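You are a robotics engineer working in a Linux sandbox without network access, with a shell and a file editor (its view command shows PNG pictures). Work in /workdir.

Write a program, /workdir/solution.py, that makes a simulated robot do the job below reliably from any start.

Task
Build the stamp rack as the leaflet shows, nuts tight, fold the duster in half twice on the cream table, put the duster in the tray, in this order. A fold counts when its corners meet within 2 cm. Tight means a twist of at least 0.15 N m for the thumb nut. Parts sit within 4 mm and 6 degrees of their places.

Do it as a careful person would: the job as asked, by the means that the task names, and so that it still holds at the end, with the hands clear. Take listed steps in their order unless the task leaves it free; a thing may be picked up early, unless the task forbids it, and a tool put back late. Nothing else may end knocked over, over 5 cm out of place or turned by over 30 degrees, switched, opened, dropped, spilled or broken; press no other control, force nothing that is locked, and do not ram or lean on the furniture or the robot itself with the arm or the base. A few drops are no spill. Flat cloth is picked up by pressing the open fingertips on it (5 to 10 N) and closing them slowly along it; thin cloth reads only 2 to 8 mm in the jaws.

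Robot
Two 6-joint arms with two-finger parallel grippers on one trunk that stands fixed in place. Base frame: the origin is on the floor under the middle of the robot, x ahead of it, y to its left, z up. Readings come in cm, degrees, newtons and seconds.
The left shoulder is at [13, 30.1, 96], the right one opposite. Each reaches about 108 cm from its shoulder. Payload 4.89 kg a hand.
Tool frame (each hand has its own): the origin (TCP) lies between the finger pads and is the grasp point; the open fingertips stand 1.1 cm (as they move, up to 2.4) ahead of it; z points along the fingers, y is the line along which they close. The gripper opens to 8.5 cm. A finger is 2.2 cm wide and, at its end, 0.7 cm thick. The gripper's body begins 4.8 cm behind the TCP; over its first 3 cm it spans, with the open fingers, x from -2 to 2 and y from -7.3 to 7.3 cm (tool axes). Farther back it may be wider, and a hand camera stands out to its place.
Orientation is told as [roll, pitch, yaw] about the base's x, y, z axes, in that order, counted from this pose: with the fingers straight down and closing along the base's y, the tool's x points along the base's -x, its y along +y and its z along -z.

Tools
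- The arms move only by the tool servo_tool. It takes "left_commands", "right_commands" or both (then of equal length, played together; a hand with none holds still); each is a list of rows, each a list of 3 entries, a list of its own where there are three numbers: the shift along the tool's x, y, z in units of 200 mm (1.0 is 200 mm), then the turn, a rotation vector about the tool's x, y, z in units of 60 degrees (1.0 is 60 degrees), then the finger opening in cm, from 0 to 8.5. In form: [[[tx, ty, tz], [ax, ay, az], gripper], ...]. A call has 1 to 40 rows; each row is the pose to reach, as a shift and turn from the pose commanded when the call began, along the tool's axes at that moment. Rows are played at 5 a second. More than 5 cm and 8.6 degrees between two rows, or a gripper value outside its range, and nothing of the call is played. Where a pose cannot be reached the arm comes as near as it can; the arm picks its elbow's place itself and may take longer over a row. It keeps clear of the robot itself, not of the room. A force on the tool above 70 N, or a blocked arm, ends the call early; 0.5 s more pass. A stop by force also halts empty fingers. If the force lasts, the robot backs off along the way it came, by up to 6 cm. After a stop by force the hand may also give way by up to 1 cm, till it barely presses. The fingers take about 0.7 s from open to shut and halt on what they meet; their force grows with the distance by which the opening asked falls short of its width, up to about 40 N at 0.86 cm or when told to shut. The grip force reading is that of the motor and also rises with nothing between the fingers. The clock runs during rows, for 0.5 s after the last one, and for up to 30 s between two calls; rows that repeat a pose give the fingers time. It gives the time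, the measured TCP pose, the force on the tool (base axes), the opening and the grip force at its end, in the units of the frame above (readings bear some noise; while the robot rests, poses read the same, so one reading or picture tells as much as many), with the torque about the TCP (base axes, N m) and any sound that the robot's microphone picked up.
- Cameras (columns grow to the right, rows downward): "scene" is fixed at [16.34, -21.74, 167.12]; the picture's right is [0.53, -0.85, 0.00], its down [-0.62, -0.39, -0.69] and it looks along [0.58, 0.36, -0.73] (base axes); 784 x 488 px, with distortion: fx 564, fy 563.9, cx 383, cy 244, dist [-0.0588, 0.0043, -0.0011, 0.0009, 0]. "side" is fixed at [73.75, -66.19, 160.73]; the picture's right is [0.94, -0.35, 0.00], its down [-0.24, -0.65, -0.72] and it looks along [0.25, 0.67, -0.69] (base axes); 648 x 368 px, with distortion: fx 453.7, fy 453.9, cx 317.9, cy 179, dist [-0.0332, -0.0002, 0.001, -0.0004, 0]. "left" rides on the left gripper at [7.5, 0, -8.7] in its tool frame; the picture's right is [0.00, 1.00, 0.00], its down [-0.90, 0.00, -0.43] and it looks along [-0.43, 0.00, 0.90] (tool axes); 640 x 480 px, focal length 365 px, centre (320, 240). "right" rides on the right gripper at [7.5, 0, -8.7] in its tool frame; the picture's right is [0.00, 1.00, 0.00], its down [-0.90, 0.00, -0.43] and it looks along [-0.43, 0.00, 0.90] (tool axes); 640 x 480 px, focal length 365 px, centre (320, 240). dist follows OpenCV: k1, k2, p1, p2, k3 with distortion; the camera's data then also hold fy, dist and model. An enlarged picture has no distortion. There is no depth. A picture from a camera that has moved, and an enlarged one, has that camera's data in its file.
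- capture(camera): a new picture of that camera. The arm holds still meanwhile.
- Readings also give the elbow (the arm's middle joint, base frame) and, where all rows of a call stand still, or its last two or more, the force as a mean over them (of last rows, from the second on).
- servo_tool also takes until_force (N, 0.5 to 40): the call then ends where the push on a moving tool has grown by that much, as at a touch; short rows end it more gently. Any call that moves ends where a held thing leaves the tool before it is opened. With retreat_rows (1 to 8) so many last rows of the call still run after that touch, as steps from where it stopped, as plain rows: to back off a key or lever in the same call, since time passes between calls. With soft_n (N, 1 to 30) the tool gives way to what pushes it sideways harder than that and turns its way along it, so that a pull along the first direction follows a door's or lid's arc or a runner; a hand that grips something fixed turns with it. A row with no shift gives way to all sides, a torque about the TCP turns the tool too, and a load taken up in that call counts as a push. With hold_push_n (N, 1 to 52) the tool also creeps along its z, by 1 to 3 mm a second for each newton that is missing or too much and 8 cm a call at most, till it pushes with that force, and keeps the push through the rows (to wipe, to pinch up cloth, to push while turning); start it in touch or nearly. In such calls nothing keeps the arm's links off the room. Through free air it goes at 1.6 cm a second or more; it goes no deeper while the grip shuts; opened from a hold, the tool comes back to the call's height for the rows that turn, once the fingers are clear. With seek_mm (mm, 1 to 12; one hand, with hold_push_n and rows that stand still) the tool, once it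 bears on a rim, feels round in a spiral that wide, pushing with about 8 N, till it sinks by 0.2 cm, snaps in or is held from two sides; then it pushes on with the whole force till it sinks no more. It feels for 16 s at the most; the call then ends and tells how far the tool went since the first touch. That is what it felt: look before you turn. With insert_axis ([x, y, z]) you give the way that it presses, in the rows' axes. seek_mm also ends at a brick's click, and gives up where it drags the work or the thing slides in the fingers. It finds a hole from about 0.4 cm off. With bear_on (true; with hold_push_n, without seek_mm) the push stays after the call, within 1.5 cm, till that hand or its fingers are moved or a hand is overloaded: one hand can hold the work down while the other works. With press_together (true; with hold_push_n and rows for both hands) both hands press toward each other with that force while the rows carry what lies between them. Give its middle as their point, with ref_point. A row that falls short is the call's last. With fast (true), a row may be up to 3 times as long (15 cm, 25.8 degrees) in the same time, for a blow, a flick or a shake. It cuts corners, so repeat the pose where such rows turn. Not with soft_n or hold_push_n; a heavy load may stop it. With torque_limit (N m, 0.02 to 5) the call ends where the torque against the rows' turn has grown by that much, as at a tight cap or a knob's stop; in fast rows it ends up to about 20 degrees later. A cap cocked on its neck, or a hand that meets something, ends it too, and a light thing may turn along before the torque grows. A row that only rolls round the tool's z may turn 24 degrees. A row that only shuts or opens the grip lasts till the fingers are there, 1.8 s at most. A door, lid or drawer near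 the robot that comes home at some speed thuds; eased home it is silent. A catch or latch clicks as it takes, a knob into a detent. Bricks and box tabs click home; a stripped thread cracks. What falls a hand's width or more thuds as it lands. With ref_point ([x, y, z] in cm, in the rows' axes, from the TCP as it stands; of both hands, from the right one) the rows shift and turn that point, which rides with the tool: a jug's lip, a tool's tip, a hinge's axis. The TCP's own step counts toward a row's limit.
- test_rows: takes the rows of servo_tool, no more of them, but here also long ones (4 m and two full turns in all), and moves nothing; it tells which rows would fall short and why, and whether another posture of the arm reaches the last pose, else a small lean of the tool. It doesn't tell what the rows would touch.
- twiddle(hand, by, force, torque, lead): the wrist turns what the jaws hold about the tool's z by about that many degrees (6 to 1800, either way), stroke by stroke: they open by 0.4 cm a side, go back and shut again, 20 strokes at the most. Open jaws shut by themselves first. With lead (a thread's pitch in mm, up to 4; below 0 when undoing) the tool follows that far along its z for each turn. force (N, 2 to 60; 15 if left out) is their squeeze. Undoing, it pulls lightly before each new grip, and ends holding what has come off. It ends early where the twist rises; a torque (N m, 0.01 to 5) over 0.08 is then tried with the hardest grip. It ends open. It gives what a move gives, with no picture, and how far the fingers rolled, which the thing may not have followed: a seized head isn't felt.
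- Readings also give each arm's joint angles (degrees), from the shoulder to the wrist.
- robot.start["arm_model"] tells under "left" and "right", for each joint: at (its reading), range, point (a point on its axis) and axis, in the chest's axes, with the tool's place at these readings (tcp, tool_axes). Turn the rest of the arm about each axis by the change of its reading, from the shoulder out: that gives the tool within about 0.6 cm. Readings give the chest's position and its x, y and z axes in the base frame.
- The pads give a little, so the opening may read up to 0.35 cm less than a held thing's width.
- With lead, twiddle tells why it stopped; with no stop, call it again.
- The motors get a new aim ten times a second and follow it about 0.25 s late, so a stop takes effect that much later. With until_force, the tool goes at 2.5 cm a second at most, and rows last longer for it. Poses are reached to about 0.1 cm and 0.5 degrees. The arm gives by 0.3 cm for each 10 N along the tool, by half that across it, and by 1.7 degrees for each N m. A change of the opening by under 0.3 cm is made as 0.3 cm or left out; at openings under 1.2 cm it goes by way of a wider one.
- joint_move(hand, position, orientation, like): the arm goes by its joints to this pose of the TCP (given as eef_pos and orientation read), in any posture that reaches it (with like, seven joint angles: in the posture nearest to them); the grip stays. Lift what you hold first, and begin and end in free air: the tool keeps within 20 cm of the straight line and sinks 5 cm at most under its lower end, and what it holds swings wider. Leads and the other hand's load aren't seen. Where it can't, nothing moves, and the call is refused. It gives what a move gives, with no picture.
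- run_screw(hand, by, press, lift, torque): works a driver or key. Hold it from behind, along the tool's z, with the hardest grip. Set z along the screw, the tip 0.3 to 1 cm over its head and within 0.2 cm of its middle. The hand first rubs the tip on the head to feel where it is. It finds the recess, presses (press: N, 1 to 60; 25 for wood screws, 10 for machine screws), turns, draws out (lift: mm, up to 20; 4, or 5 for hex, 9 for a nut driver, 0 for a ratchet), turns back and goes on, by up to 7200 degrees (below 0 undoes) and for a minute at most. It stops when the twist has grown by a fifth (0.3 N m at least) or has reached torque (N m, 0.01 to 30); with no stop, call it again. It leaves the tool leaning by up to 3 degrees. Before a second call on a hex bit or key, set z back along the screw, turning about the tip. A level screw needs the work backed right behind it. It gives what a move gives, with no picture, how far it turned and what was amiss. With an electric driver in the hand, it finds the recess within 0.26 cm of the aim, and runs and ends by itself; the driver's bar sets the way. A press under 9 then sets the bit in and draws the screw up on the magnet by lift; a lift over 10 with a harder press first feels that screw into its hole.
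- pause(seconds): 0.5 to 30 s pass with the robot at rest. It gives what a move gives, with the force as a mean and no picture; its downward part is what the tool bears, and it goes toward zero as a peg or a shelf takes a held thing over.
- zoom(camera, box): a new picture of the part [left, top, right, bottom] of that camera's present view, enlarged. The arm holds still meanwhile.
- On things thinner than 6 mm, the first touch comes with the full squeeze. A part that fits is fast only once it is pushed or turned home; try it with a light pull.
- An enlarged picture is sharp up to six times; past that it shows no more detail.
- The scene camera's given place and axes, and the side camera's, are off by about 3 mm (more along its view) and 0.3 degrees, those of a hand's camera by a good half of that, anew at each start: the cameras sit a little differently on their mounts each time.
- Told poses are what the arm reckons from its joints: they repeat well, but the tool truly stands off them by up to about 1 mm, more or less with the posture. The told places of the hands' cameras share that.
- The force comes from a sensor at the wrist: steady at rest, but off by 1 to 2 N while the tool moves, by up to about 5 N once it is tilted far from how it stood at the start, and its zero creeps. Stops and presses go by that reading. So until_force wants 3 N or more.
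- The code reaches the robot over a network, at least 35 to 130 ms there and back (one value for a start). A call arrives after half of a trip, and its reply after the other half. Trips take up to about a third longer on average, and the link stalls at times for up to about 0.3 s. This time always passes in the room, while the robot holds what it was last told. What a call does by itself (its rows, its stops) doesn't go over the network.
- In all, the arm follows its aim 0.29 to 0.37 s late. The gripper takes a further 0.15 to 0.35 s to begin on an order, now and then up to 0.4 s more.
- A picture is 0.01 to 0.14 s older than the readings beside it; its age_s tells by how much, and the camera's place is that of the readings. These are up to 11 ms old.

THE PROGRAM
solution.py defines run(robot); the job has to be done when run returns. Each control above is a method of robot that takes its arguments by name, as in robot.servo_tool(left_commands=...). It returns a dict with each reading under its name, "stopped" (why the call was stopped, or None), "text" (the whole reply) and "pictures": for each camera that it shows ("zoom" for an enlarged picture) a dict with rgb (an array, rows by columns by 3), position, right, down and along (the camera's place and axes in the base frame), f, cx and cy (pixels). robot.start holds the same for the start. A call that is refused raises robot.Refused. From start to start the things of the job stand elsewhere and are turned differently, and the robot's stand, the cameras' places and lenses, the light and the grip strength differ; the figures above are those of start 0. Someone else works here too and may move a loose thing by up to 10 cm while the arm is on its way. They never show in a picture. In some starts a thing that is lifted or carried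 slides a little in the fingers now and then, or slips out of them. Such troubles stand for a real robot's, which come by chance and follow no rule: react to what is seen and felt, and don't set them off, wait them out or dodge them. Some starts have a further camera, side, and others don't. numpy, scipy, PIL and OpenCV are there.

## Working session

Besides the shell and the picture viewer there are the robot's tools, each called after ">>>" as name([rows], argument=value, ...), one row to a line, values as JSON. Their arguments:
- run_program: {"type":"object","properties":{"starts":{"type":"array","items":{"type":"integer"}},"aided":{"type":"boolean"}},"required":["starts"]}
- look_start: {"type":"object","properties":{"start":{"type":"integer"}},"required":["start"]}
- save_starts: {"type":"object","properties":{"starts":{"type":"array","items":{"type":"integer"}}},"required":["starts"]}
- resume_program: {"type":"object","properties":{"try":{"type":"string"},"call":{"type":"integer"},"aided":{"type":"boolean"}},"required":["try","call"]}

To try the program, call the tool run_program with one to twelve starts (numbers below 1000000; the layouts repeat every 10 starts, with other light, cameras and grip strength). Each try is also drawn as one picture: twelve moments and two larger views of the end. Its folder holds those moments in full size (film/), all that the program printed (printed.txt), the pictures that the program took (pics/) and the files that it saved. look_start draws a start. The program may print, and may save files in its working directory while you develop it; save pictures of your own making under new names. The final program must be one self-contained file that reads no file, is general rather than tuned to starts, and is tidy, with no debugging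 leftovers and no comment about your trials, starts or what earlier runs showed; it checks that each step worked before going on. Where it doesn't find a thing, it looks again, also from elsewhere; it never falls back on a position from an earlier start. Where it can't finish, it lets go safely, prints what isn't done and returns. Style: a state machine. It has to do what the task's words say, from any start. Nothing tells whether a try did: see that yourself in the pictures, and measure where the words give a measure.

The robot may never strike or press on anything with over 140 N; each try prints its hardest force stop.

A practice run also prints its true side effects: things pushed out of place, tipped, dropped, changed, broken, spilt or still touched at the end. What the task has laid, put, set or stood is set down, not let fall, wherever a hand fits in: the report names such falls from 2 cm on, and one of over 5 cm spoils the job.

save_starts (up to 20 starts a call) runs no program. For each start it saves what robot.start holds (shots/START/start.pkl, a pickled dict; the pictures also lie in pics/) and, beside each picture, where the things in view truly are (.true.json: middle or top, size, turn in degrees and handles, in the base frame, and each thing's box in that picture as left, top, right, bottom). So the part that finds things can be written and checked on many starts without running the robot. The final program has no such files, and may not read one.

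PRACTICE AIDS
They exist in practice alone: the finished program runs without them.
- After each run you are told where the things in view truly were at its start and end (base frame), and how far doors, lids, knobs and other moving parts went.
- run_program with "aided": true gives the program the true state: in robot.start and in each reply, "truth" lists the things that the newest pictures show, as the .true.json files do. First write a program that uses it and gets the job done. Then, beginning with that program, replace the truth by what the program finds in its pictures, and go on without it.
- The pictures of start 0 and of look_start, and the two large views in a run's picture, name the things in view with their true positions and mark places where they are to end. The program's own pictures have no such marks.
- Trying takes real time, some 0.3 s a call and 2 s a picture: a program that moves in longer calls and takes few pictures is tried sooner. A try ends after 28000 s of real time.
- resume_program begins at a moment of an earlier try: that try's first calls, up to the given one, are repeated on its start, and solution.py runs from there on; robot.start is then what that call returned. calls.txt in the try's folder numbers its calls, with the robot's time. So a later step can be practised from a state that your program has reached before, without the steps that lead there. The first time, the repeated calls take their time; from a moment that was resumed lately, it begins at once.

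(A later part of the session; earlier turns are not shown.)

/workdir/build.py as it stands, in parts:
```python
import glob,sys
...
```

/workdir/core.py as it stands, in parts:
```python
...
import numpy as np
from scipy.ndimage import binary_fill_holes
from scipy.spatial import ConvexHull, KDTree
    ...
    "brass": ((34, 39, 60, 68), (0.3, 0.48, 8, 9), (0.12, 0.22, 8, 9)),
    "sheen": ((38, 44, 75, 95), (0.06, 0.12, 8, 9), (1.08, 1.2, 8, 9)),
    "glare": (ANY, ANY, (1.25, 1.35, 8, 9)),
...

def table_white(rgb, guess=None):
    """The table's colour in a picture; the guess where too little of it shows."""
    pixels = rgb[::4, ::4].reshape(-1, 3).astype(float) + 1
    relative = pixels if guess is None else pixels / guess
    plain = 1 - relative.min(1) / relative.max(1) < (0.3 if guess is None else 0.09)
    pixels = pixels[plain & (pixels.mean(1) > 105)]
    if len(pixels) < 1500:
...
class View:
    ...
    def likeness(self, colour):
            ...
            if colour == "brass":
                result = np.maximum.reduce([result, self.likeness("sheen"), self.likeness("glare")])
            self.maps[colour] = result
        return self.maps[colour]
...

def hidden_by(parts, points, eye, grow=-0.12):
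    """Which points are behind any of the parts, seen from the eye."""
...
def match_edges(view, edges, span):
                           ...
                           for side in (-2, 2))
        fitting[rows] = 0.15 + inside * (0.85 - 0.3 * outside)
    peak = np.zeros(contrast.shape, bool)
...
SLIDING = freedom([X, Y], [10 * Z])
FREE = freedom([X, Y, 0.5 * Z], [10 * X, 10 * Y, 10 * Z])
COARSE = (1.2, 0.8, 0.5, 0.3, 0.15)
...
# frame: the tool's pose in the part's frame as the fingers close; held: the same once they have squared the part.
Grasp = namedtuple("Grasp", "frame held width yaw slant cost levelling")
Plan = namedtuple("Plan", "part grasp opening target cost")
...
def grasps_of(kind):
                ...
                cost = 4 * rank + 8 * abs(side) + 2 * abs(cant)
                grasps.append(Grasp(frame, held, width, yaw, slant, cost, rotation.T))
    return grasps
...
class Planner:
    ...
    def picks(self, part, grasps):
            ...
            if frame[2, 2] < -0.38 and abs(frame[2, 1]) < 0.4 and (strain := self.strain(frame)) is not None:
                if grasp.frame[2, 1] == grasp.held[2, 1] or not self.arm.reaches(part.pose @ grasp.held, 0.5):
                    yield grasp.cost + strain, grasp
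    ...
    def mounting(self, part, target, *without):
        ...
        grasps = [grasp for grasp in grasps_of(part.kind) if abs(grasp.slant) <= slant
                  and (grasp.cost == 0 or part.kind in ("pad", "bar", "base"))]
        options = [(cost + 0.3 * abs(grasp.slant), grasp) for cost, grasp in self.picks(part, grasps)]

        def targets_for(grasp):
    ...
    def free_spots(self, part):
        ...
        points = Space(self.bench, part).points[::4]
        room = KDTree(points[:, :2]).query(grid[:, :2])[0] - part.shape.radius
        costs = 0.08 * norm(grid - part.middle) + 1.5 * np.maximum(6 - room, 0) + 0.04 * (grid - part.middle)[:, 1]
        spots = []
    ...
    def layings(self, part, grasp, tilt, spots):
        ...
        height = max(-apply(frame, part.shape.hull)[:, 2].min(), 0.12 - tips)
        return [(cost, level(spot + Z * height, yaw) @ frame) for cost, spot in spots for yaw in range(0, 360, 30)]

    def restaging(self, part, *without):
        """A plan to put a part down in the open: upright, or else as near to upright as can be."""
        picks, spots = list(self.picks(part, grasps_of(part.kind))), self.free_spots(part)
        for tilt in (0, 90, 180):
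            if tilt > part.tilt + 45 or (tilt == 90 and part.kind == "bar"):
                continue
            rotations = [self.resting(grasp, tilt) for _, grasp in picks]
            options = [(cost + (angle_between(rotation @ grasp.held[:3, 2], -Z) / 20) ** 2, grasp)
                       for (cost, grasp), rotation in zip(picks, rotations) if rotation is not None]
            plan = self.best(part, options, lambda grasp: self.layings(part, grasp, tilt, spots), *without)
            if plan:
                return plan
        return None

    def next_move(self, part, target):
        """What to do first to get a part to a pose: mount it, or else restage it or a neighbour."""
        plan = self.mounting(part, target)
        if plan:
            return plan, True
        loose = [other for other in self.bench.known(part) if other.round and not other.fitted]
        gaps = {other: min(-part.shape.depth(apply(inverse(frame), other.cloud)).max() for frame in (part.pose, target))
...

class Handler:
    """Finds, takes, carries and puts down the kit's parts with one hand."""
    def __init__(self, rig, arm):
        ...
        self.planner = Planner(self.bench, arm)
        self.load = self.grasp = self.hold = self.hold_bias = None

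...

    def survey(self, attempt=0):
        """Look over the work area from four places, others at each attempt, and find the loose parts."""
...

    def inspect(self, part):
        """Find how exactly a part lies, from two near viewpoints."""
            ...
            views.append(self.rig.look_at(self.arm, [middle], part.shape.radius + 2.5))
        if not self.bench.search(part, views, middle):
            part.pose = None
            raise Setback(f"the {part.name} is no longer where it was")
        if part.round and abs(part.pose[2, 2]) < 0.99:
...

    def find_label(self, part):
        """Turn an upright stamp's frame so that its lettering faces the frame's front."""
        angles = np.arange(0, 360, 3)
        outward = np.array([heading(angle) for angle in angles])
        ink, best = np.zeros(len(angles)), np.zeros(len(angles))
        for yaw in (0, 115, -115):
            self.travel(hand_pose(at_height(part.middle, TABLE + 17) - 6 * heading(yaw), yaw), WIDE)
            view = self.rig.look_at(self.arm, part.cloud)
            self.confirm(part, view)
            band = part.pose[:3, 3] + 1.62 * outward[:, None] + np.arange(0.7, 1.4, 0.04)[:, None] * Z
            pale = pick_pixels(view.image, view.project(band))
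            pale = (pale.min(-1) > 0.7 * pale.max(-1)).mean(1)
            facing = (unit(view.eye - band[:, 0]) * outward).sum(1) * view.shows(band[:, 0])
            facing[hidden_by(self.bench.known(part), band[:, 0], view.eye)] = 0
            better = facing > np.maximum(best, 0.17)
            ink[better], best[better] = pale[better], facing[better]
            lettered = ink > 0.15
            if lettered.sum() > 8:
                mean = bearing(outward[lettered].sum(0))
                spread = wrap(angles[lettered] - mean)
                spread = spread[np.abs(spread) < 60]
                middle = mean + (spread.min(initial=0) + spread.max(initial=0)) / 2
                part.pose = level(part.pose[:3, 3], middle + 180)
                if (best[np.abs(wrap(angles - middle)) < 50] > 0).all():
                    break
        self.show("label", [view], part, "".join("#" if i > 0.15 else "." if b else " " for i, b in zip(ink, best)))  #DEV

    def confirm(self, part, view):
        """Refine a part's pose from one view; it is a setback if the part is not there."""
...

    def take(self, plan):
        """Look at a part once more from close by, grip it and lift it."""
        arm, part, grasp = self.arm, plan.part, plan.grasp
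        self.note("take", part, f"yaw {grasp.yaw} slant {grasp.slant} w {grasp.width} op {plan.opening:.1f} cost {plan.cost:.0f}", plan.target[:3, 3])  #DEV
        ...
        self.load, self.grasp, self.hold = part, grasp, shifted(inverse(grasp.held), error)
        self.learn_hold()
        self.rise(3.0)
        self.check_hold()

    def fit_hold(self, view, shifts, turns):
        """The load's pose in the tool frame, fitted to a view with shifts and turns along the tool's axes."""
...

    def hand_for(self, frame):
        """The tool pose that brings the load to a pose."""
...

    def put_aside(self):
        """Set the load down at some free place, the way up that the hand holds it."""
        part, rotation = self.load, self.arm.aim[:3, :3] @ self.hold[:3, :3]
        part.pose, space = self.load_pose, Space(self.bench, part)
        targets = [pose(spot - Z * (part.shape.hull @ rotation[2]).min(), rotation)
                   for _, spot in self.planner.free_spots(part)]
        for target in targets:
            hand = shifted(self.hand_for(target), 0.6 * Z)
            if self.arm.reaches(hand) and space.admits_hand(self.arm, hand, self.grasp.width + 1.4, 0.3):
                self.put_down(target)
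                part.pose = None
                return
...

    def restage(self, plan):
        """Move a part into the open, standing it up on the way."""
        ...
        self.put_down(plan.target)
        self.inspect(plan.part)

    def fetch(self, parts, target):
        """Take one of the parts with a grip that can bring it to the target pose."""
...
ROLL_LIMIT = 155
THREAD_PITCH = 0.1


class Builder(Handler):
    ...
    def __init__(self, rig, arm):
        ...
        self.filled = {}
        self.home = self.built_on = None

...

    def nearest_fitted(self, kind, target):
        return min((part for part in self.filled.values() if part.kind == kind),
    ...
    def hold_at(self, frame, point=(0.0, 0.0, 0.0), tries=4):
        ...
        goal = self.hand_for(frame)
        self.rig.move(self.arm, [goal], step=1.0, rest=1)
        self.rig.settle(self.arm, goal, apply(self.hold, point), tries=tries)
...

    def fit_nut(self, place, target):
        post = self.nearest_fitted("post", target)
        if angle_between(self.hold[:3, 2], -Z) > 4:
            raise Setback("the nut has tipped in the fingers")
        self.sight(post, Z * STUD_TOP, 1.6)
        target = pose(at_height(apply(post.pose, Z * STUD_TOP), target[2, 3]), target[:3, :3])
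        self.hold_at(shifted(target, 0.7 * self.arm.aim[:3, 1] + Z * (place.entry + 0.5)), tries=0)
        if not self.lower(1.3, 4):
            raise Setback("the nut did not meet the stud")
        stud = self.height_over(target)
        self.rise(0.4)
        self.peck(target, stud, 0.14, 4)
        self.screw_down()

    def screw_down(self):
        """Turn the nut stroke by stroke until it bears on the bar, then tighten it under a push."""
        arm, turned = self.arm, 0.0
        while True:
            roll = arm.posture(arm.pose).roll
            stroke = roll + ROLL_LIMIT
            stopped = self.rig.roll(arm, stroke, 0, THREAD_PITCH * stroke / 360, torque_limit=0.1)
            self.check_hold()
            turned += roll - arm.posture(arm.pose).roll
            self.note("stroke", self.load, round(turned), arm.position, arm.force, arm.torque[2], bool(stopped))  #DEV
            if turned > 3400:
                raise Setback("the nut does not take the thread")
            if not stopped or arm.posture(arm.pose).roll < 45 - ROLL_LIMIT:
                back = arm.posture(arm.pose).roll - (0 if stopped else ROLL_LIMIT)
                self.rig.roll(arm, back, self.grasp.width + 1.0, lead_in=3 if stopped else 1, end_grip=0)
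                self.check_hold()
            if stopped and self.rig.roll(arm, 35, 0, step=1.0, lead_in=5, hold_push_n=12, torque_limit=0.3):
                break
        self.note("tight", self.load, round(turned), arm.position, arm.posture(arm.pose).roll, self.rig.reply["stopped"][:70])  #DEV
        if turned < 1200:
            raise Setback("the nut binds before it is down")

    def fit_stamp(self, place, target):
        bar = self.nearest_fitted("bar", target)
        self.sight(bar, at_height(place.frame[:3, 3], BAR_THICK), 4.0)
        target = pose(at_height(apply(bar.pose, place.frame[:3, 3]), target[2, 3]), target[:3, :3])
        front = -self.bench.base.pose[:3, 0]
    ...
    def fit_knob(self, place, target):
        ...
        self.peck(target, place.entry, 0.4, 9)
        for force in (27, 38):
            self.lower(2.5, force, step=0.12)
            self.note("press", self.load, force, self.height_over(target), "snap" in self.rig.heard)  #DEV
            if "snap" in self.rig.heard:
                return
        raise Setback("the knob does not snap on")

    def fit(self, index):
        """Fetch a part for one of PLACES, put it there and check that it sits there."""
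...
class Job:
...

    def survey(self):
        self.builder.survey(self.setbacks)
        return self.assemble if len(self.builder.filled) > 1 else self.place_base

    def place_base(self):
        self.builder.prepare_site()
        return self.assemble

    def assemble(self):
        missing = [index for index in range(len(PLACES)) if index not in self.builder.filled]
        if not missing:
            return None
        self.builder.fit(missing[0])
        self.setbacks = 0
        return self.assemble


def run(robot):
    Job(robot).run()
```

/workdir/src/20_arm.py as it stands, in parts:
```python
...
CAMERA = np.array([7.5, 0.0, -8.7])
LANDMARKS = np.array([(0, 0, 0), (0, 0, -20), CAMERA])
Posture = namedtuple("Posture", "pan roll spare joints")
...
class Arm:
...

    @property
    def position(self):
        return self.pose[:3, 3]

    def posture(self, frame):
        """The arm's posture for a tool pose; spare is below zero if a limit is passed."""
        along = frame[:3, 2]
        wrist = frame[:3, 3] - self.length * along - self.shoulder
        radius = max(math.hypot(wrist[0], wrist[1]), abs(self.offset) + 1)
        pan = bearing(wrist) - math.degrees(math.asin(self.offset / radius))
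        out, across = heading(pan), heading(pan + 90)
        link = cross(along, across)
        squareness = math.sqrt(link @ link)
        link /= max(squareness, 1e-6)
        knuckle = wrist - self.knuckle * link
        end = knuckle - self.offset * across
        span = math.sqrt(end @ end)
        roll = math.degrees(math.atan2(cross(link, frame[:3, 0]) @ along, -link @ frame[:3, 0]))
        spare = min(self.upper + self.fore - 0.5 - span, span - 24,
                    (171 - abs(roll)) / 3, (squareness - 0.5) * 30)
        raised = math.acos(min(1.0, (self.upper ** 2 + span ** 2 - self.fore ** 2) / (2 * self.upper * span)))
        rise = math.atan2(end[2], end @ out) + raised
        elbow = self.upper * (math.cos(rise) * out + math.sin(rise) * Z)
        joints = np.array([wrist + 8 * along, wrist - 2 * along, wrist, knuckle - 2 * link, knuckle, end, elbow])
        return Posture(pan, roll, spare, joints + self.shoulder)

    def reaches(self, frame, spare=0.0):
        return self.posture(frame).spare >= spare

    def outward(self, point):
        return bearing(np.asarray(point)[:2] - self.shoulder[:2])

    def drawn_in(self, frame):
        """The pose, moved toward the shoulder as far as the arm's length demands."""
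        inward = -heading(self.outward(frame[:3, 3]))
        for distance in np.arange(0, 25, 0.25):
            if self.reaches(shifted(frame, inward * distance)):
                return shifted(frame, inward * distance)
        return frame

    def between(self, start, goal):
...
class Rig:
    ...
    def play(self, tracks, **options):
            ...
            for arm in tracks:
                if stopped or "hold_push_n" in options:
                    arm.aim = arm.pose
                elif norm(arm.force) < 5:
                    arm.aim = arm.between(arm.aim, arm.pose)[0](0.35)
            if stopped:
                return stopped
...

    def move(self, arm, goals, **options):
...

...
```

```bash
cd /workdir && export PYTHONPATH=$PYTHONPATH:/workdir && cat > tmp/v1.py <<'EOF'
from dev import *
ims=[]
for r,n in [(37,24),(39,24),(34,46),(31,31),(34,44),(32,46),(33,61),(36,1)]:
    b,vs_,p=bench_at(load(f'011_start{r}')[n]);v=vs_[0]
    hsv=cv2.cvtColor(v.image,cv2.COLOR_RGB2HSV)
    a=draw(v,[(p.shape,p.pose)],b.known(),sc=1.01)[:480,:640]
    s=cv2.applyColorMap((hsv[...,1]*255).astype(np.uint8),cv2.COLORMAP_JET)[::-1,::-1]
    l=cv2.cvtColor((v.likeness(p.colour)*255).astype(np.uint8),cv2.COLOR_GRAY2BGR)[::-1,::-1]
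    ims.append(cv2.resize(np.vstack([a,s,l]),None,fx=.3,fy=.3,interpolation=cv2.INTER_AREA))
cv2.imwrite('tmp/a.png',hs(ims))
EOF
python3 tmp/v1.py
```

```text
(no output)
```

View /workdir/tmp/a.png

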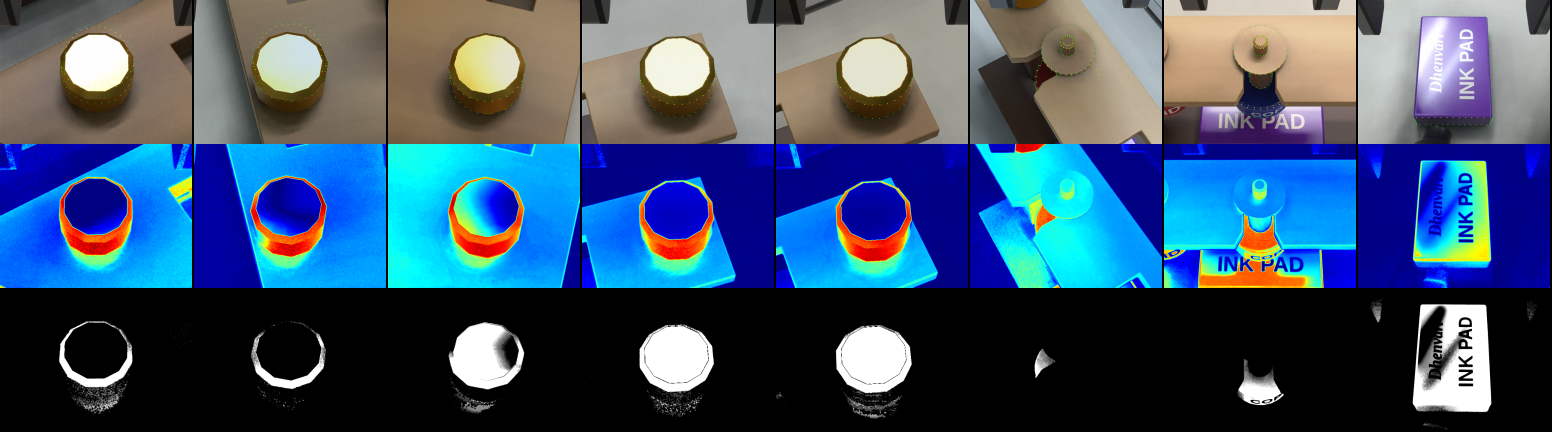

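```bash
cd /workdir && export PYTHONPATH=$PYTHONPATH:/workdir && cat > tmp/e2.py <<'EOF'
from ed import *
sub('30','''    "sheen":''','''    "bronze": ((14, 22, 60, 68), (0.68, 0.8, 8, 9), (0.04, 0.08, 8, 9)),
    "sheen":''')
sub('30','''                result = np.maximum.reduce([result, self.likeness("sheen"), self.likeness("glare")])
''','''                result = np.maximum.reduce([result, *map(self.likeness, ("bronze", "sheen", "glare"))])
            if colour in ("brass", "purple"):
                result = np.maximum(result, binary_fill_holes(result > 0.4))
''')
sub('30','fitting[rows] = 0.15 + inside * (0.85 - 0.3 * outside)','fitting[rows] = 0.15 + inside * (0.85 - (0.6 if colour in RARE else 0.3) * outside)')
sub('30','''}


def table_white''','''}
RARE = ("brass", "purple")


def table_white''')
sub('30','pixels = pixels[plain & (pixels.mean(1) > 105)]','pixels = pixels[plain & (pixels.mean(1) > 105) & (pixels.min(1) < 250)]')
EOF
python3 tmp/e2.py && python3 build.py && python3 tmp/b1.py nut,pad,post; for c in red blue green; do echo $c $(grep -h "label $c" runs/011_start3*/log.txt | sed 's/.*yaw //' | awk '{printf "%s ",$1}'); done
cat > tmp/v2.py <<'EOF'
from dev import *
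rows=[]
for r in (33,38,32,35,36,39):
    ims=[]
    for e in load(f'011_start{r}'):
        if e['label']!='label': continue
        b,vs_,p=bench_at(e);v=vs_[0]
        t=min([t for t in e['truth'] if t['name']=='round stamp'],key=lambda t:norm(p.middle-t['centre']))
        ang=t['yaw']+90+180+np.arange(-90,90,.5);out=np.array([heading(a) for a in ang])
        band=p.pose[:3,3]+1.62*out[None]+np.arange(1.9,.2,-.0157)[:,None,None]*Z
        im=np.ascontiguousarray(pick_pixels(v.rgb,v.project(band))[...,::-1]);cv2.line(im,(180,0),(180,8),(0,255,0),1);ims.append(im)
    rows.append(hs(ims))
cv2.imwrite('tmp/a.png',vs(rows))
EOF
python3 tmp/v2.py
```

```text
('nut', 'fitted') 68 med 0.08 p90 0.10 bad 1 score min 0.44 med 0.73 ['37:44']
('nut', 'hover') 116 med 0.06 p90 0.09 bad 0 score min 0.73 med 0.78 []
('nut', 'taken') 112 med 0.06 p90 0.11 bad 0 score min 0.55 med 0.79 []
('pad', 'fitted') 36 med 0.11 p90 0.16 bad 0 score min 0.86 med 0.92 []
('pad', 'hover') 44 med 0.09 p90 0.15 bad 0 score min 0.77 med 0.83 []
('pad', 'taken') 36 med 0.07 p90 0.14 bad 0 score min 0.75 med 0.80 []
('post', 'fitted') 80 med 0.06 p90 0.12 bad 0 score min 0.76 med 0.80 []
('post', 'hover') 80 med 0.05 p90 0.10 bad 0 score min 0.59 med 0.68 []
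('post', 'taken') 80 med 0.05 p90 0.12 bad 0 score min 0.54 med 0.61 []
red 0.0 1.5 0.0 0.0 0.0 0.0 0.0 0.0
blue 0.0 -21.0 -1.0 0.0 -0.0 0.0 -14.5 -3.5
green 0.0 1.5 -0.0 -0.0 -0.0 -0.0 -0.0 0.0
```

View /workdir/tmp/a.png

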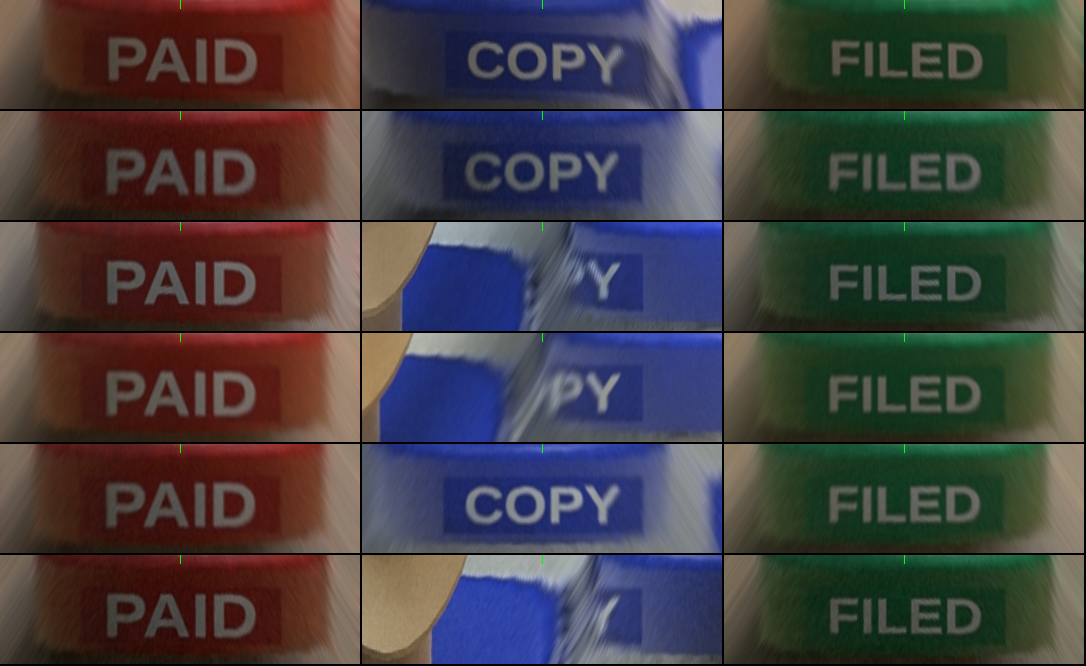

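```bash
cd /workdir && export PYTHONPATH=$PYTHONPATH:/workdir && for r in 32 35 36 39; do grep -E "(take|hover|taken|held|fitted) (red|blue|green)" runs/011_start$r/log.txt | sed 's/.*take \(.*\) stamp yaw \([-0-9]*\) .*/| \1 g\2/; s/.*yaw //' | tr '\n' ' '; echo; done; grep -h "#.*sight bar" runs/011_start3[269]/log.txt | sed 's/.*err//' | tr '\n' ' '; echo; grep -h "#.*sight .*stamp" runs/011_start3*/log.txt | sed 's/.*err//; s/tilt.*//' | tr -d '\n[]' | sed 's/  */ /g'; echo
cat > tmp/v3.py <<'EOF'
from dev import *
for r in (33,34,35,36,39):
    e=load(f'011_start{r}')[-1];b,views,_=bench_at(e);s=''
    for p in b.parts[1:]:
        f=fit_shape(p.shape,p.pose,views[:2],SLIDING,FINE,b.known(p));s+=f'{p.name[:4]} {f.score:.2f}/{f.seen} {norm(f.pose[:3,3]-p.pose[:3,3]):.1f} '
    print(s)
sheet([('011_start36',[-1])],3,.8)
EOF
python3 tmp/v3.py
```

```text
| red g60 -0.1 -0.2 -0.2 -3.0 | blue g-90 -174.9 -174.8 | blue g0 0.1 -63.0 | blue g0 0.1 -0.1 0.6 0.5 | green g60 -1.1 -1.2 -0.6 -3.9 
| blue g15 -0.4 14.8 | red g60 -0.8 -0.9 -0.4 -2.4 | blue g345 -0.1 23.6 | blue g0 -0.1 -0.1 -0.3 -0.4 | green g60 -0.7 -0.8 -0.6 -2.4 
| red g60 -0.2 0.0 -0.1 -2.6 | blue g285 -0.9 -1.0 -1.1 -3.2 | green g60 -0.5 -0.3 -1.2 -3.8 
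| red g60 -0.3 -0.2 -0.1 -3.2 | blue g240 -5.1 -5.2 -4.7 -3.7 | green g60 -0.6 -0.4 0.1 -3.2 
 [ 0.   -0.07  0.  ] tilt 0/0 yaw 0.0  [ 0.01 -0.03  0.  ] tilt 0/0 yaw 0.0  [ 0.08 -0.06  0.  ] tilt 0/0 yaw 0.0  [-0.02  0.03  0.  ] tilt 0/0 yaw 2.7  [-0.04  0.1   0.  ] tilt 0/0 yaw 2.7  [-0.34 -0.07  0.  ] tilt 0/0 yaw 2.7  [ 0.01 -0.03  0.  ] tilt 0/0 yaw 0.0  [ 0.01 -0.05  0.  ] tilt 0/0 yaw 0.0  [-0.05 -0.04  0.  ] tilt 0/0 yaw 0.0 
 0.07 -0.01 0. 0. -0.1 0. 0.06 -0.04 0. -0.01 -0.02 0. 0. 0.05 0. 0. 0.11 0. 0.03 0.11 0. -0.04 0.09 0. -0. -0.07 0. -0.02 -0.01 0. -0.05 -0.1 0. -0.11 -0.01 0. -0.08 0.04 0. -0.09 0.06 0. 0.03 -0.09 0. -0.02 -0.01 0. 0.02 -0.06 0. -0.05 -0.02 0. -0.03 -0.02 0. 
base 0.61/103 0.1 bar 0.70/104 0.1 post 0.53/45 0.3 post 0.67/47 0.1 pad 0.83/62 0.4 red  0.42/133 0.1 blue 0.37/194 0.1 gree 0.41/107 0.1 knob 0.13/23 0.2 knob 0.11/36 0.0 knob 0.11/18 0.2 nut 0.70/17 0.1 nut 0.75/22 0.3 
base 0.67/52 0.3 bar 0.68/131 0.0 post 0.49/44 0.1 post 0.58/46 0.4 pad 0.83/72 0.4 red  0.41/134 0.1 blue 0.34/203 0.1 gree 0.36/128 0.1 knob 0.12/29 0.1 knob 0.11/28 0.2 knob 0.11/61 0.2 nut 0.67/28 0.2 nut 0.72/30 0.2 
base 0.60/104 0.2 bar 0.62/102 0.0 post 0.51/45 0.3 post 0.58/45 0.3 pad 0.82/62 0.5 red  0.42/119 0.1 blue 0.34/204 0.2 gree 0.35/136 0.1 knob 0.12/22 0.1 knob 0.20/22 0.2 knob 0.15/47 0.1 nut 0.66/25 0.3 nut 0.66/23 0.2 
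base 0.68/114 0.2 bar 0.62/101 0.2 post 0.71/67 0.3 post 0.63/71 0.4 pad 0.81/51 0.3 red  0.41/100 0.2 blue 0.39/118 0.4 gree 0.37/192 0.2 knob 0.15/26 0.1 knob 0.22/34 0.2 knob 0.26/15 0.3 nut 0.65/25 0.1 nut 0.63/28 0.1 
base 0.68/108 0.1 bar 0.82/66 0.1 post 0.62/52 0.5 post 0.62/54 0.1 pad 0.80/52 0.2 red  0.42/137 0.1 blue 0.36/119 0.0 gree 0.42/78 0.0 knob 0.00/0 0.0 knob 0.00/0 0.0 knob 0.00/0 0.0 nut 0.00/0 0.0 nut 0.73/11 0.5 
```

View /workdir/tmp/a.png

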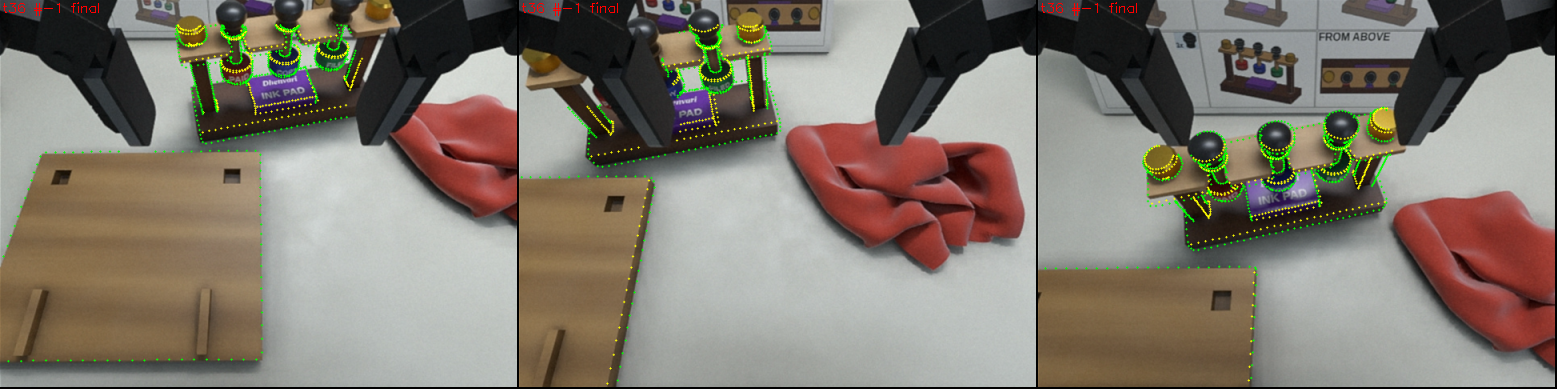

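```bash
cd /workdir && export PYTHONPATH=$PYTHONPATH:/workdir && cat > tmp/e3.py <<'EOF'
from ed import *
# --- arm: commanded pose under load
sub('20','''                if stopped or "hold_push_n" in options:
                    arm.aim = arm.pose
                elif norm(arm.force) < 5:
                    arm.aim = arm.between(arm.aim, arm.pose)[0](0.35)
''','''                if stopped or "hold_push_n" in options:
                    arm.aim = arm.unloaded
                elif norm(arm.force) < 5:
                    arm.aim = arm.between(arm.aim, arm.pose)[0](0.35)
''')
sub('20','arm.aim = arm.pose if stopped or "hold_push_n" in options else','arm.aim = arm.unloaded if stopped or "hold_push_n" in options else')
sub('20','''    def posture(self, frame):''','''    @property
    def unloaded(self):
        """Where the tool would be if the arm did not give way to a clear push."""
        return shifted(self.pose, -GIVE * self.force * (norm(self.force) > 7))

    def posture(self, frame):''')
sub('20','LANDMARKS =','GIVE = 0.03\nLANDMARKS =')
subdef('20','    def move(self, arm','    def set_grip','''    def move(self, arm, goals, step=4.0, grip=None, rest=0):
        """Move one hand through free air; anything that stops it is a setback."""
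        stopped = self.glide(arm, goals, step, grip, rest)
        if stopped == "fell short":
            stopped = self.glide(arm, goals[-1:], step, grip, rest)
        if stopped:
            raise Setback(f"the {arm.side} hand stopped on its way ({stopped})")

''')
# --- planner
sub('50','''                  and (grasp.cost == 0 or part.kind in ("pad", "bar", "base"))]
''','''                  and (grasp.cost == 0 or part.kind in ("pad", "bar", "base"))
                  and (grasp.cant == 0 or part.kind == "base")]
''')
sub('50','"frame held width yaw slant cost levelling"','"frame held width yaw slant cant cost levelling"')
sub('50','Grasp(frame, held, width, yaw, slant, cost, rotation.T)','Grasp(frame, held, width, yaw, slant, cant, cost, rotation.T)')
sub('50','if grasp.frame[2, 1] == grasp.held[2, 1] or not','if not grasp.cant or not')
sub('50','[0] - part.shape.radius\n','[0] - min(part.shape.radius, 4.5)\n')
sub('50','''        return [(cost, level(spot + Z * height, yaw) @ frame) for cost, spot in spots for yaw in range(0, 360, 30)]
''','''        return [(cost, level(spot + Z * height, yaw) @ frame) for cost, spot in spots for yaw in range(0, 360, 30)]

    def has_room(self, space, part, frame):
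        """Whether a part put down at a pose would be on the table and clear of the others."""
        on_table = apply(frame, part.shape.hull)[:, 0].min() > self.bench.limits[0][0] + 2
        return on_table and space.admits_part(part, frame, 0.7)

    def setting_aside(self, part, hold, width, rotations):
        """A pose on the table for a held part, with the first of the rotations that the hand can give it."""
        space, spots = Space(self.bench, part), self.free_spots(part)
        for rotation in rotations:
            frame = pose(-Z * (part.shape.hull @ rotation[2]).min(), rotation)
            targets = [(cost + abs(yaw) / 30, level(spot, yaw) @ frame)
                       for cost, spot in spots for yaw in range(-180, 180, 30)]
            strains = [(cost, self.strain(target @ inverse(hold)), target) for cost, target in targets]
            targets = [(cost + strain, target) for cost, strain, target in strains if strain is not None]
            for _, target in sorted(targets, key=lambda entry: entry[0]):
                hand = shifted(target @ inverse(hold), 0.9 * Z)
                if self.has_room(space, part, target) and space.admits_hand(self.arm, hand, width + 1.4, 0.3):
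                    return target
        return None
''')
sub('50','''            plan = self.best(part, options, lambda grasp: self.layings(part, grasp, tilt, spots), *without)
''','''            plan = self.best(part, options, lambda grasp: [
                (cost, target) for cost, target in self.layings(part, grasp, tilt, spots)
                if part.shape.radius < 4.5 or self.has_room(space, part, target)], *without)
''')
sub('50','''        for tilt in (0, 90, 180):
''','''        space = Space(self.bench, part)
        for tilt in (0, 90, 180):
''')
# --- handler
sub('60','self.load = self.grasp = self.hold = self.hold_bias = None','self.load = self.grasp = self.hold = self.hold_bias = self.taken_from = None')
sub('60','''        if not self.bench.search(part, views, middle):
            part.pose = None
''','''        if afresh:
            part.pose = None
        if not self.bench.search(part, views, middle):
            part.pose = None
''')
sub('60','def inspect(self, part):','def inspect(self, part, afresh=False):')
sub('60','''        self.inspect(plan.part)

    def fetch''','''        self.inspect(plan.part, afresh=True)

    def fetch''')
subdef('60','    def find_label','    def confirm','''    def find_label(self, part):
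        """Turn an upright stamp's frame so that its lettering faces the frame's front."""
        angles = np.arange(360)
        outward = np.array([heading(angle) for angle in angles])
        ink, best = np.zeros(len(angles)), np.zeros(len(angles))
        for yaw in (0, 115, -115):
            self.travel(hand_pose(at_height(part.middle, TABLE + 17) - 6 * heading(yaw), yaw), WIDE)
            view = self.rig.look_at(self.arm, part.cloud)
            self.confirm(part, view)
            band = part.pose[:3, 3] + 1.62 * outward[:, None] + np.arange(0.35, 1.6, 0.028)[:, None] * Z
            facing = (unit(view.eye - band[:, 20]) * outward).sum(1) * view.shows(band[:, 20])
            facing[hidden_by(self.bench.known(part), band[:, 20], view.eye)] = 0
            better = facing > np.maximum(best, 0.17)
            ink[better], best[better] = lettering(view, band)[better], facing[better]
            lettered = ink > 0.12
            if lettered.sum() > 20:
                mean = bearing(outward[lettered].sum(0))
                spread = wrap(angles[lettered] - mean)
                spread = spread[np.abs(spread) < 55]
                middle = mean + (spread.min(initial=0) + spread.max(initial=0)) / 2
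                part.pose = level(part.pose[:3, 3], middle + 180)
                if (best[np.abs(wrap(angles - middle)) < 50] > 0).all():
                    break
        self.show("label", [view], part, "".join("#" if i > 0.12 else "." if b else " " for i, b in zip(ink[::4], best[::4])))  #DEV

''')
sub('30','''def hidden_by(''','''def lettering(view, band):
    """For each upright line of points round a coloured body, the share of it that thin pale strokes cover."""
    pale = pick_pixels(view.image, view.project(band)).min(-1)
    ground = grey_opening(pale, size=(11, 11), mode=("wrap", "nearest"))
    return (pale > 1.5 * ground + 0.03)[:, 10:-10].mean(1)


def hidden_by(''')
sub('00','import binary_fill_holes','import binary_fill_holes, grey_opening')
sub('60','''    def take(self, plan):
        """Look at a part once more from close by, grip it and lift it."""
''','''    def seize(self, plan):
        """Look at a part once more from close by, and grip it."""
''')
sub('60','''        self.learn_hold()
        self.rise(3.0)
''','''        self.taken_from = part.pose
        self.learn_hold()

    def take(self, plan):
        self.seize(plan)
        self.rise(3.0)
''')
subdef('60','    def fit_hold','    def hand_for','''    def fit_hold(self, view, shifts, turns, spans=(0.8,) + FINE, swung=0.0):
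        """The load's pose in the tool frame, fitted to a view with shifts and turns along the tool's axes."""
        axes, pads = view.tool[:3, :3].T, Z * (fingertip(self.grasp.width) - 0.7)
        ways = freedom(axes * np.array(shifts)[:, None], axes * np.array(turns)[:, None])
        guess = view.tool @ pose(pads, turn(Y * swung)) @ pose(-pads) @ self.hold
        fit = fit_shape(self.load.shape, guess, [view], ways, spans, self.bench.known(self.load),
                        apply(inverse(self.hold), pads))
        return fit._replace(pose=inverse(view.tool) @ fit.pose)

    def look_at_load(self):
        return self.rig.look_at(self.arm, apply(self.load_pose, self.load.shape.hull))

    def learn_hold(self):
        """Measure how the load sits in the fingers while it still rests where it was."""
        view, canted = self.look_at_load(), self.grasp.cant != 0
        fit = self.fit_hold(view, (0.3, 0.3, 0.5 * canted), (0, 3 * canted, 0), FINE[2 * self.load.round:])
        self.note("hold", self.load, f"{fit.score:.2f}/{fit.seen}", fit.pose[:3, 3] - self.hold[:3, 3])  #DEV
        if fit.score > 0.3:
            self.hold = fit.pose
        self.load.pose = self.load_pose; self.show("taken", [view], self.load)  #DEV
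        fit = self.fit_hold(view, *SLIPPING, FINE)
        self.hold_bias = inverse(fit.pose) @ self.hold if self.moved_in_hand(fit.pose) < 0.5 else np.eye(4)

    def moved_in_hand(self, hold):
        hull = self.load.shape.hull
        return norm(apply(hold, hull) - apply(self.hold, hull)).max()

    def watch_hold(self):
        """Measure whether the load has slid in the fingers; it is a setback if it has swung far."""
        view = self.look_at_load()
        fit = self.fit_hold(view, *SLIPPING)
        if fit.score < 0.45 or self.moved_in_hand(fit.pose) > 0.6:
            view = self.rig.look_at(self.arm, [self.arm.position], 2 * self.load.shape.radius)
            fit = max((self.fit_hold(view, *SLIPPING, COARSE, swung) for swung in range(-60, 61, 10)),
                      key=lambda fit: fit.score)
        hold = fit.pose @ self.hold_bias
        self.note("watch", self.load, f"{fit.score:.2f}/{fit.seen}", hold[:3, 3] - self.hold[:3, 3], turn_vector(hold[:3, :3] @ self.hold[:3, :3].T))  #DEV
        if fit.score > 0.25 and self.moved_in_hand(hold) > (0.35 if self.load.kind == "post" else 0.15):
            self.hold = hold
        self.load.pose = self.load_pose; self.show("held", [view], self.load)  #DEV
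        swung = norm(turn_vector((self.grasp.held @ self.hold)[:3, :3]))
        if fit.score <= 0.25 or swung > (4 if self.load.kind == "nut" else 10):
            raise Setback(f"the {self.load.name} has swung in the fingers")

''')
sub('60','''class Handler:''','''# How a load may slide in the fingers: shifts along the tool's axes and turns about them.
SLIPPING = ((0.2, 0.1, 1.0), (0, 10, 0))


class Handler:''')
subdef('60','    def put_aside','    def restage','''    def put_aside(self):
        """Set the load down at some free place, as nearly the way up that it was found as the hand allows."""
        part = self.load
        part.pose = self.load_pose
        righting = swing(part.pose[:3, :3] @ self.taken_from[2, :3], Z)
        rotations = [turn(righting * share) @ part.pose[:3, :3] for share in (1, 0.75, 0.5, 0)]
        target = self.planner.setting_aside(part, self.hold, self.grasp.width, rotations)
        self.put_down(self.taken_from if target is None else target)
        part.pose = None

''')
# --- builder
sub('70','self.home = self.built_on = None','self.home = self.built_on = self.unfinished = None')
subdef('70','    def survey(self','    def nearest_fitted','''    @property
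    def open_places(self):
        return [index for index in range(len(PLACES)) if index not in self.filled]

    def candidates(self, place):
        return [part for part in self.bench.parts
                if (part.kind, part.colour) == (place.kind, place.colour) and not part.fitted]

    def survey(self, attempt=0):
        """As for any loose part; what has been built stays with the base, wherever that is now."""
        base = self.bench.base
        if base.pose is not None:
            self.built_on = base.pose
        super().survey(attempt)
        if base.pose is None:
            raise Setback("the rack's base is not in sight")
        for part in self.filled.values():
            part.pose = base.pose @ inverse(self.built_on) @ part.pose

    def seen_at(self, part, frame, views, ways=SLIDING):
        """The part's fit near a pose if the views show its outline and its colour there, else None."""
        others = self.bench.known(part)
        fit = fit_shape(part.shape, frame, views, ways, FINE, others)
        points = apply(fit.pose, part.shape.core[part.shape.core[:, 2] < (2.1 if part.kind == "stamp" else 99)])
        shades = np.concatenate([view.colour_at(part.colour, points)[
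            view.shows(points) & ~hidden_by(others, points, view.eye)] for view in views])
        self.note("seen", part, f"{fit.score:.2f}/{fit.seen} colour {shades.sum():.0f}/{len(shades)}", fit.pose[:3, 3] - frame[:3, 3])  #DEV
        return fit if fit.score > 0.25 and shades.sum() + 1 > 0.35 * len(shades) else None

    def review(self):
        """Look at the rack: follow it if it has shifted, and note which parts are in their places."""
        bench, views = self.bench, []
        for y in (3.5, -3.5):
            self.travel(hand_pose(apply(bench.base.pose, (-8, y, 23))), WIDE)
            views.append(self.rig.look(self.arm))
        anchor = next((part for part in self.filled.values() if part.kind == "bar"), bench.base)
        fit = fit_shape(anchor.shape, anchor.pose, views, SLIDING, COARSE[1:], bench.known(anchor))
        if fit.score > SURE:
            change = fit.pose @ inverse(anchor.pose)
            for part in [bench.base, *self.filled.values()]:
                part.pose = change @ part.pose
        for index, part in list(self.filled.items()):
            if not self.seen_at(part, part.pose, views):
                part.pose, part.fitted = None, False
                del self.filled[index]
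        self.unfinished = None
        for place in [PLACES[index] for index in self.open_places[:1]]:
            part = min(self.candidates(place), key=lambda part: part.pose is not None)
            heights = (0, place.entry / 2, place.entry) if place.kind in ("nut", "knob") else (0,)
            fits = [self.seen_at(part, shifted(self.target(place), Z * up), views, UPRIGHT) for up in heights]
            if any(fits):
                part.pose, self.unfinished = max(filter(None, fits), key=lambda fit: fit.score).pose, part
        self.show("review", views)  #DEV

''')
sub('30','FREE = freedom(','UPRIGHT = freedom([X, Y, 0.5 * Z], [10 * Z])\nFREE = freedom(')
subdef('70','    def fit_nut','    def fit_stamp','''    def fit_nut(self, place, target):
        bar, hole = self.nearest_fitted("bar", target), at_height(place.frame[:3, 3], BAR_THICK)
        self.sight(bar, hole, 2.8)
        target = pose(at_height(apply(bar.pose, hole), target[2, 3]), target[:3, :3])
        self.hold_at(shifted(target, 0.7 * self.arm.aim[:3, 1] + Z * (place.entry + 0.5)), tries=0)
        if not self.lower(1.5, 4):
            raise Setback("the nut did not meet the stud")
        stud = self.height_over(target)
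        self.rise(0.4)
        self.peck(target, stud, 0.14, 4)
        turned = self.screw_down()
        if turned < 0.4 * 360 * place.entry / THREAD_PITCH:
            self.unscrew(turned + 200)
            raise Setback("the nut binds before it is down")

    def regrip_nut(self, roll, lead_in=1):
        """Let go of the nut, turn the wrist to an angle and grip the nut again."""
        angle = self.arm.posture(self.arm.pose).roll - roll
        self.rig.roll(self.arm, angle, self.grasp.width + 1.0, lead_in=lead_in, end_grip=0)
        self.check_hold()

    def screw_down(self):
        """Turn the nut stroke by stroke until it bears on the bar, then tighten it. Returns the angle turned."""
        arm, turned = self.arm, 0.0
        for _ in range(14):
            roll = arm.posture(arm.pose).roll
            stroke = roll + ROLL_LIMIT
            stopped = self.rig.roll(arm, stroke, 0, THREAD_PITCH * stroke / 360, torque_limit=0.1)
            self.check_hold()
            turned += roll - arm.posture(arm.pose).roll
            self.note("stroke", self.load, round(turned), arm.position, arm.force, arm.torque[2], bool(stopped))  #DEV
            if not stopped:
                self.regrip_nut(ROLL_LIMIT)
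                continue
            if arm.posture(arm.pose).roll < 60 - ROLL_LIMIT:
                self.regrip_nut(0, lead_in=3)
            stopped = self.rig.roll(arm, 49, 0, step=1.4, lead_in=5, hold_push_n=12, torque_limit=TIGHT)
            self.check_hold()
            self.note("tight", self.load, round(turned), arm.position, arm.force, arm.torque[2], str(stopped)[:70])  #DEV
            if stopped and "torque" in stopped:
                return turned
        raise Setback("the nut does not take the thread")

    def unscrew(self, angle):
        stroke = 2 * ROLL_LIMIT
        for _ in range(math.ceil(angle / stroke)):
            self.regrip_nut(-ROLL_LIMIT, lead_in=3)
            self.rig.roll(self.arm, -stroke, 0, -THREAD_PITCH * stroke / 360)

''')
sub('70','THREAD_PITCH = 0.1\n','THREAD_PITCH = 0.1\nTIGHT = 0.3\n')
sub('70','''        for force in (27, 38):
            self.lower(2.5, force, step=0.12)
            self.note("press", self.load, force, self.height_over(target), "snap" in self.rig.heard)  #DEV
            if "snap" in self.rig.heard:
                return
        raise Setback("the knob does not snap on")
''','''        self.lower(1.5, 24, step=0.12)
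        self.note("press", self.load, self.height_over(target), self.arm.force, "snap" in self.rig.heard)  #DEV
        self.rig.glide(self.arm, [self.arm.pose], step=0.3)

    def press_knob(self, knob):
        """Push a knob that is on its peg home with the shut fingertips."""
        top = apply(knob.pose, 2 * knob.shape.middle)
        self.travel(hand_pose(top + Z * (fingertip(0) + 1.5)), 0)
        self.lower(4.0, 30, step=0.2)
        self.rise(4.0)
''')
subdef('70','    def fit(self, index)',None,'''    def bring(self, place):
        """Fetch a part, put it in its place and let go. Returns the part."""
        plan = self.fetch(self.candidates(place), shifted(self.target(place), Z * place.drop))
        part, target, front = plan.part, shifted(plan.target, -Z * place.drop), -self.bench.base.pose[:3, 0]
        waiting = 5.5 * front + Z * (place.entry + 2.0) if place.kind == "stamp" else Z * (place.entry + 4.0)
        self.travel(shifted(self.hand_for(target), waiting))
        self.watch_hold()
        getattr(self, f"fit_{place.kind}")(place, target)
        self.release(gap=0.5, back=7.0 if place.kind == "post" else 5.0)
        part.pose = pose(at_height(part.pose[:3, 3], target[2, 3]), target[:3, :3])
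        return part

    def fit(self, index):
        """Fill one of PLACES, or finish the part that was left there, and check that the part sits there."""
        place, part = PLACES[index], self.unfinished
        self.unfinished, self.rig.heard = None, ""
        if part is None:
            part = self.bring(place)
        elif part.kind == "nut":
            plan = self.planner.mounting(part, part.pose, self.nearest_fitted("post", part.pose))
            if plan is None:
                raise Setback("the hand cannot get at the nut on its stud")
            self.seize(plan)
            self.screw_down()
            self.release(gap=0.5, back=5.0)
        if part.kind == "knob" and "snap" not in self.rig.heard:
            self.press_knob(part)
            self.rig.set_grip(self.arm, 4.0)
        view = self.rig.look_at(self.arm, part.cloud)
        fit = self.seen_at(part, part.pose, [view])
        self.show("fitted", [view], part)  #DEV
        part.pose = fit and fit.pose
        if not fit:
            raise Setback(f"the {part.name} does not show in its place")
        part.fitted, self.filled[index] = True, part
''')
sub('70','''        self.rig.move(self.arm, [goal], step=1.0, rest=1)''','''        if not self.arm.reaches(goal, -0.4):
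            raise Setback(f"the arm cannot bring the {self.load.name} to its place in this grip")
        self.rig.move(self.arm, [goal], step=1.0, rest=1)''')
subdef('90','    def survey','def run(robot)','''    def survey(self):
        self.builder.survey(self.setbacks)
        return self.check_rack if self.builder.filled or self.setbacks else self.place_base

    def place_base(self):
        self.builder.prepare_site()
        return self.assemble

    def assemble(self):
        index = self.builder.open_places[0]
        self.builder.fit(index)
        self.setbacks = 0
        return self.check_rack if PLACES[index].kind == "nut" or not self.builder.open_places else self.assemble

    def check_rack(self):
        self.builder.review()
        if not self.builder.open_places:
            return None
        return self.assemble if self.builder.filled or self.builder.unfinished else self.place_base


''')
EOF
python3 tmp/e3.py && python3 build.py && cat > tmp/v4.py <<'EOF'
from dev import *
out=[]
for r in range(30,40):
    for e in load(f'011_start{r}'):
        if e['label']=='label':
            b,(view,),part=bench_at(e);angles=np.arange(360);outward=np.array([heading(a) for a in angles])
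            t=min([t for t in e['truth'] if t['name']=='round stamp'],key=lambda t:norm(part.middle-t['centre']))
            band = part.pose[:3, 3] + 1.62 * outward[:, None] + np.arange(0.35, 1.6, 0.028)[:, None] * Z
            facing = (unit(view.eye - band[:, 20]) * outward).sum(1)>.17
            a=wrap(angles[(lettering(view,band)>.12)&facing]-t['yaw']-270);f=wrap(angles[facing]-t['yaw']-270)
            print(f'{part.colour[0]} {a.min(initial=99):.0f}..{a.max(initial=-99):.0f} n{len(a)} ({f.min():.0f}..{f.max():.0f})',end=' | ')
        if e['label'] in('sight','lost') and Bench().parts[e['part']].kind=='post' and e['fitted'][2]:
            b,(view,),part=bench_at(e);bar=b.parts[2]
            t=min([t for t in e['truth'] if t['name']=='rack post'],key=lambda t:norm(part.middle-t['centre']))
            hole=np.array([0,np.sign(part.middle[1]-bar.middle[1])*8.8,.6])
            f=fit_shape(bar.shape,bar.pose,[view],freedom([X,Y]),(0.6,)+FINE,b.known(bar),hole)
            out.append(f'{(apply(f.pose,hole)-t["centre"])[:2]} {f.score:.2f}')
print();print(' '.join(out))
b,(view,),part=bench_at(load('011_start30')[18]);H=Handler(None,LEFT);H.bench=b;H.load=part;H.hold=inverse(view.tool)@part.pose;H.grasp=grasps_of('bar')[0]
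print([(s,round(f.score,2),round(angle_between((view.tool@f.pose)[:3,2],Z))) for s in range(-60,61,10) for f in [H.fit_hold(view,*SLIPPING,COARSE,s)]])
EOF
python3 tmp/v4.py
```

```text
r -37..38 n69 (-63..62) | b 26..38 n13 (26..149) | g -37..38 n68 (-63..62) | r -36..38 n69 (-62..63) | b -37..37 n69 (-85..37) | g -36..39 n67 (-62..63) | r -38..37 n70 (-63..63) | b 99..-99 n0 (45..168) | g -39..37 n70 (-63..63) | r -37..38 n71 (-63..63) | b 23..38 n16 (14..138) | g -37..38 n68 (-63..63) | r -37..37 n70 (-63..63) | b -38..38 n72 (-72..51) | g -37..38 n67 (-63..63) | r -37..37 n69 (-62..62) | b 28..37 n10 (28..150) | g -38..38 n69 (-62..62) | r -37..38 n72 (-62..63) | b -38..37 n71 (-65..57) | g -37..38 n69 (-63..62) | r -37..38 n71 (-62..62) | b 99..-99 n0 (41..163) | g -37..38 n70 (-62..62) | 
[ 0.02 -0.01] 0.81 [ 0.56 -0.03] 0.34 [ 0.62 -0.04] 0.37 [ 0.74 -0.05] 0.31 [-0.01 -0.1 ] 0.73 [-0.07  0.07] 0.80 [ 0.   -0.07] 0.79 [-0.13 -0.01] 0.82 [0.11 0.2 ] 0.73 [0.02 0.16] 0.80 [-0.11  0.01] 0.66 [-0.22 -0.04] 0.80 [0.02 0.04] 0.80 [-0.32 -0.04] 0.69 [0.01 0.04] 0.69 [0.04 0.07] 0.71 [-0.21  0.05] 0.75 [-0.15  0.08] 0.80 [-0.15  0.16] 0.72 [-0.07 -0.04] 0.50 [ 0.01 -0.06] 0.80 [ 1.67 -0.5 ] 0.24 [-1.05 -5.92] 0.61 [-0.11 -0.12] 0.63
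[(-60, np.float64(0.39), 51), (-50, np.float64(0.79), 39), (-40, np.float64(0.79), 39), (-30, np.float64(0.8), 39), (-20, np.float64(0.3), 20), (-10, np.float64(0.26), 14), (0, np.float64(0.23), 3), (10, np.float64(0.11), 9), (20, np.float64(0.12), 22), (30, np.float64(0.12), 28), (40, np.float64(0.23), 44), (50, np.float64(0.28), 46), (60, np.float64(0.05), 61)]
```

```bash
cd /workdir && cat > dev_a.py <<'EOF'
def main(robot):
    SPY.limit=1100;SPY.wall=1300;Job.PATIENCE=3
    Job(robot).run()
EOF
python3 build.py dev_log.py dev_a.py
python3 -m pyflakes core.py 2>/dev/null | head
```

```text
(no output)
```

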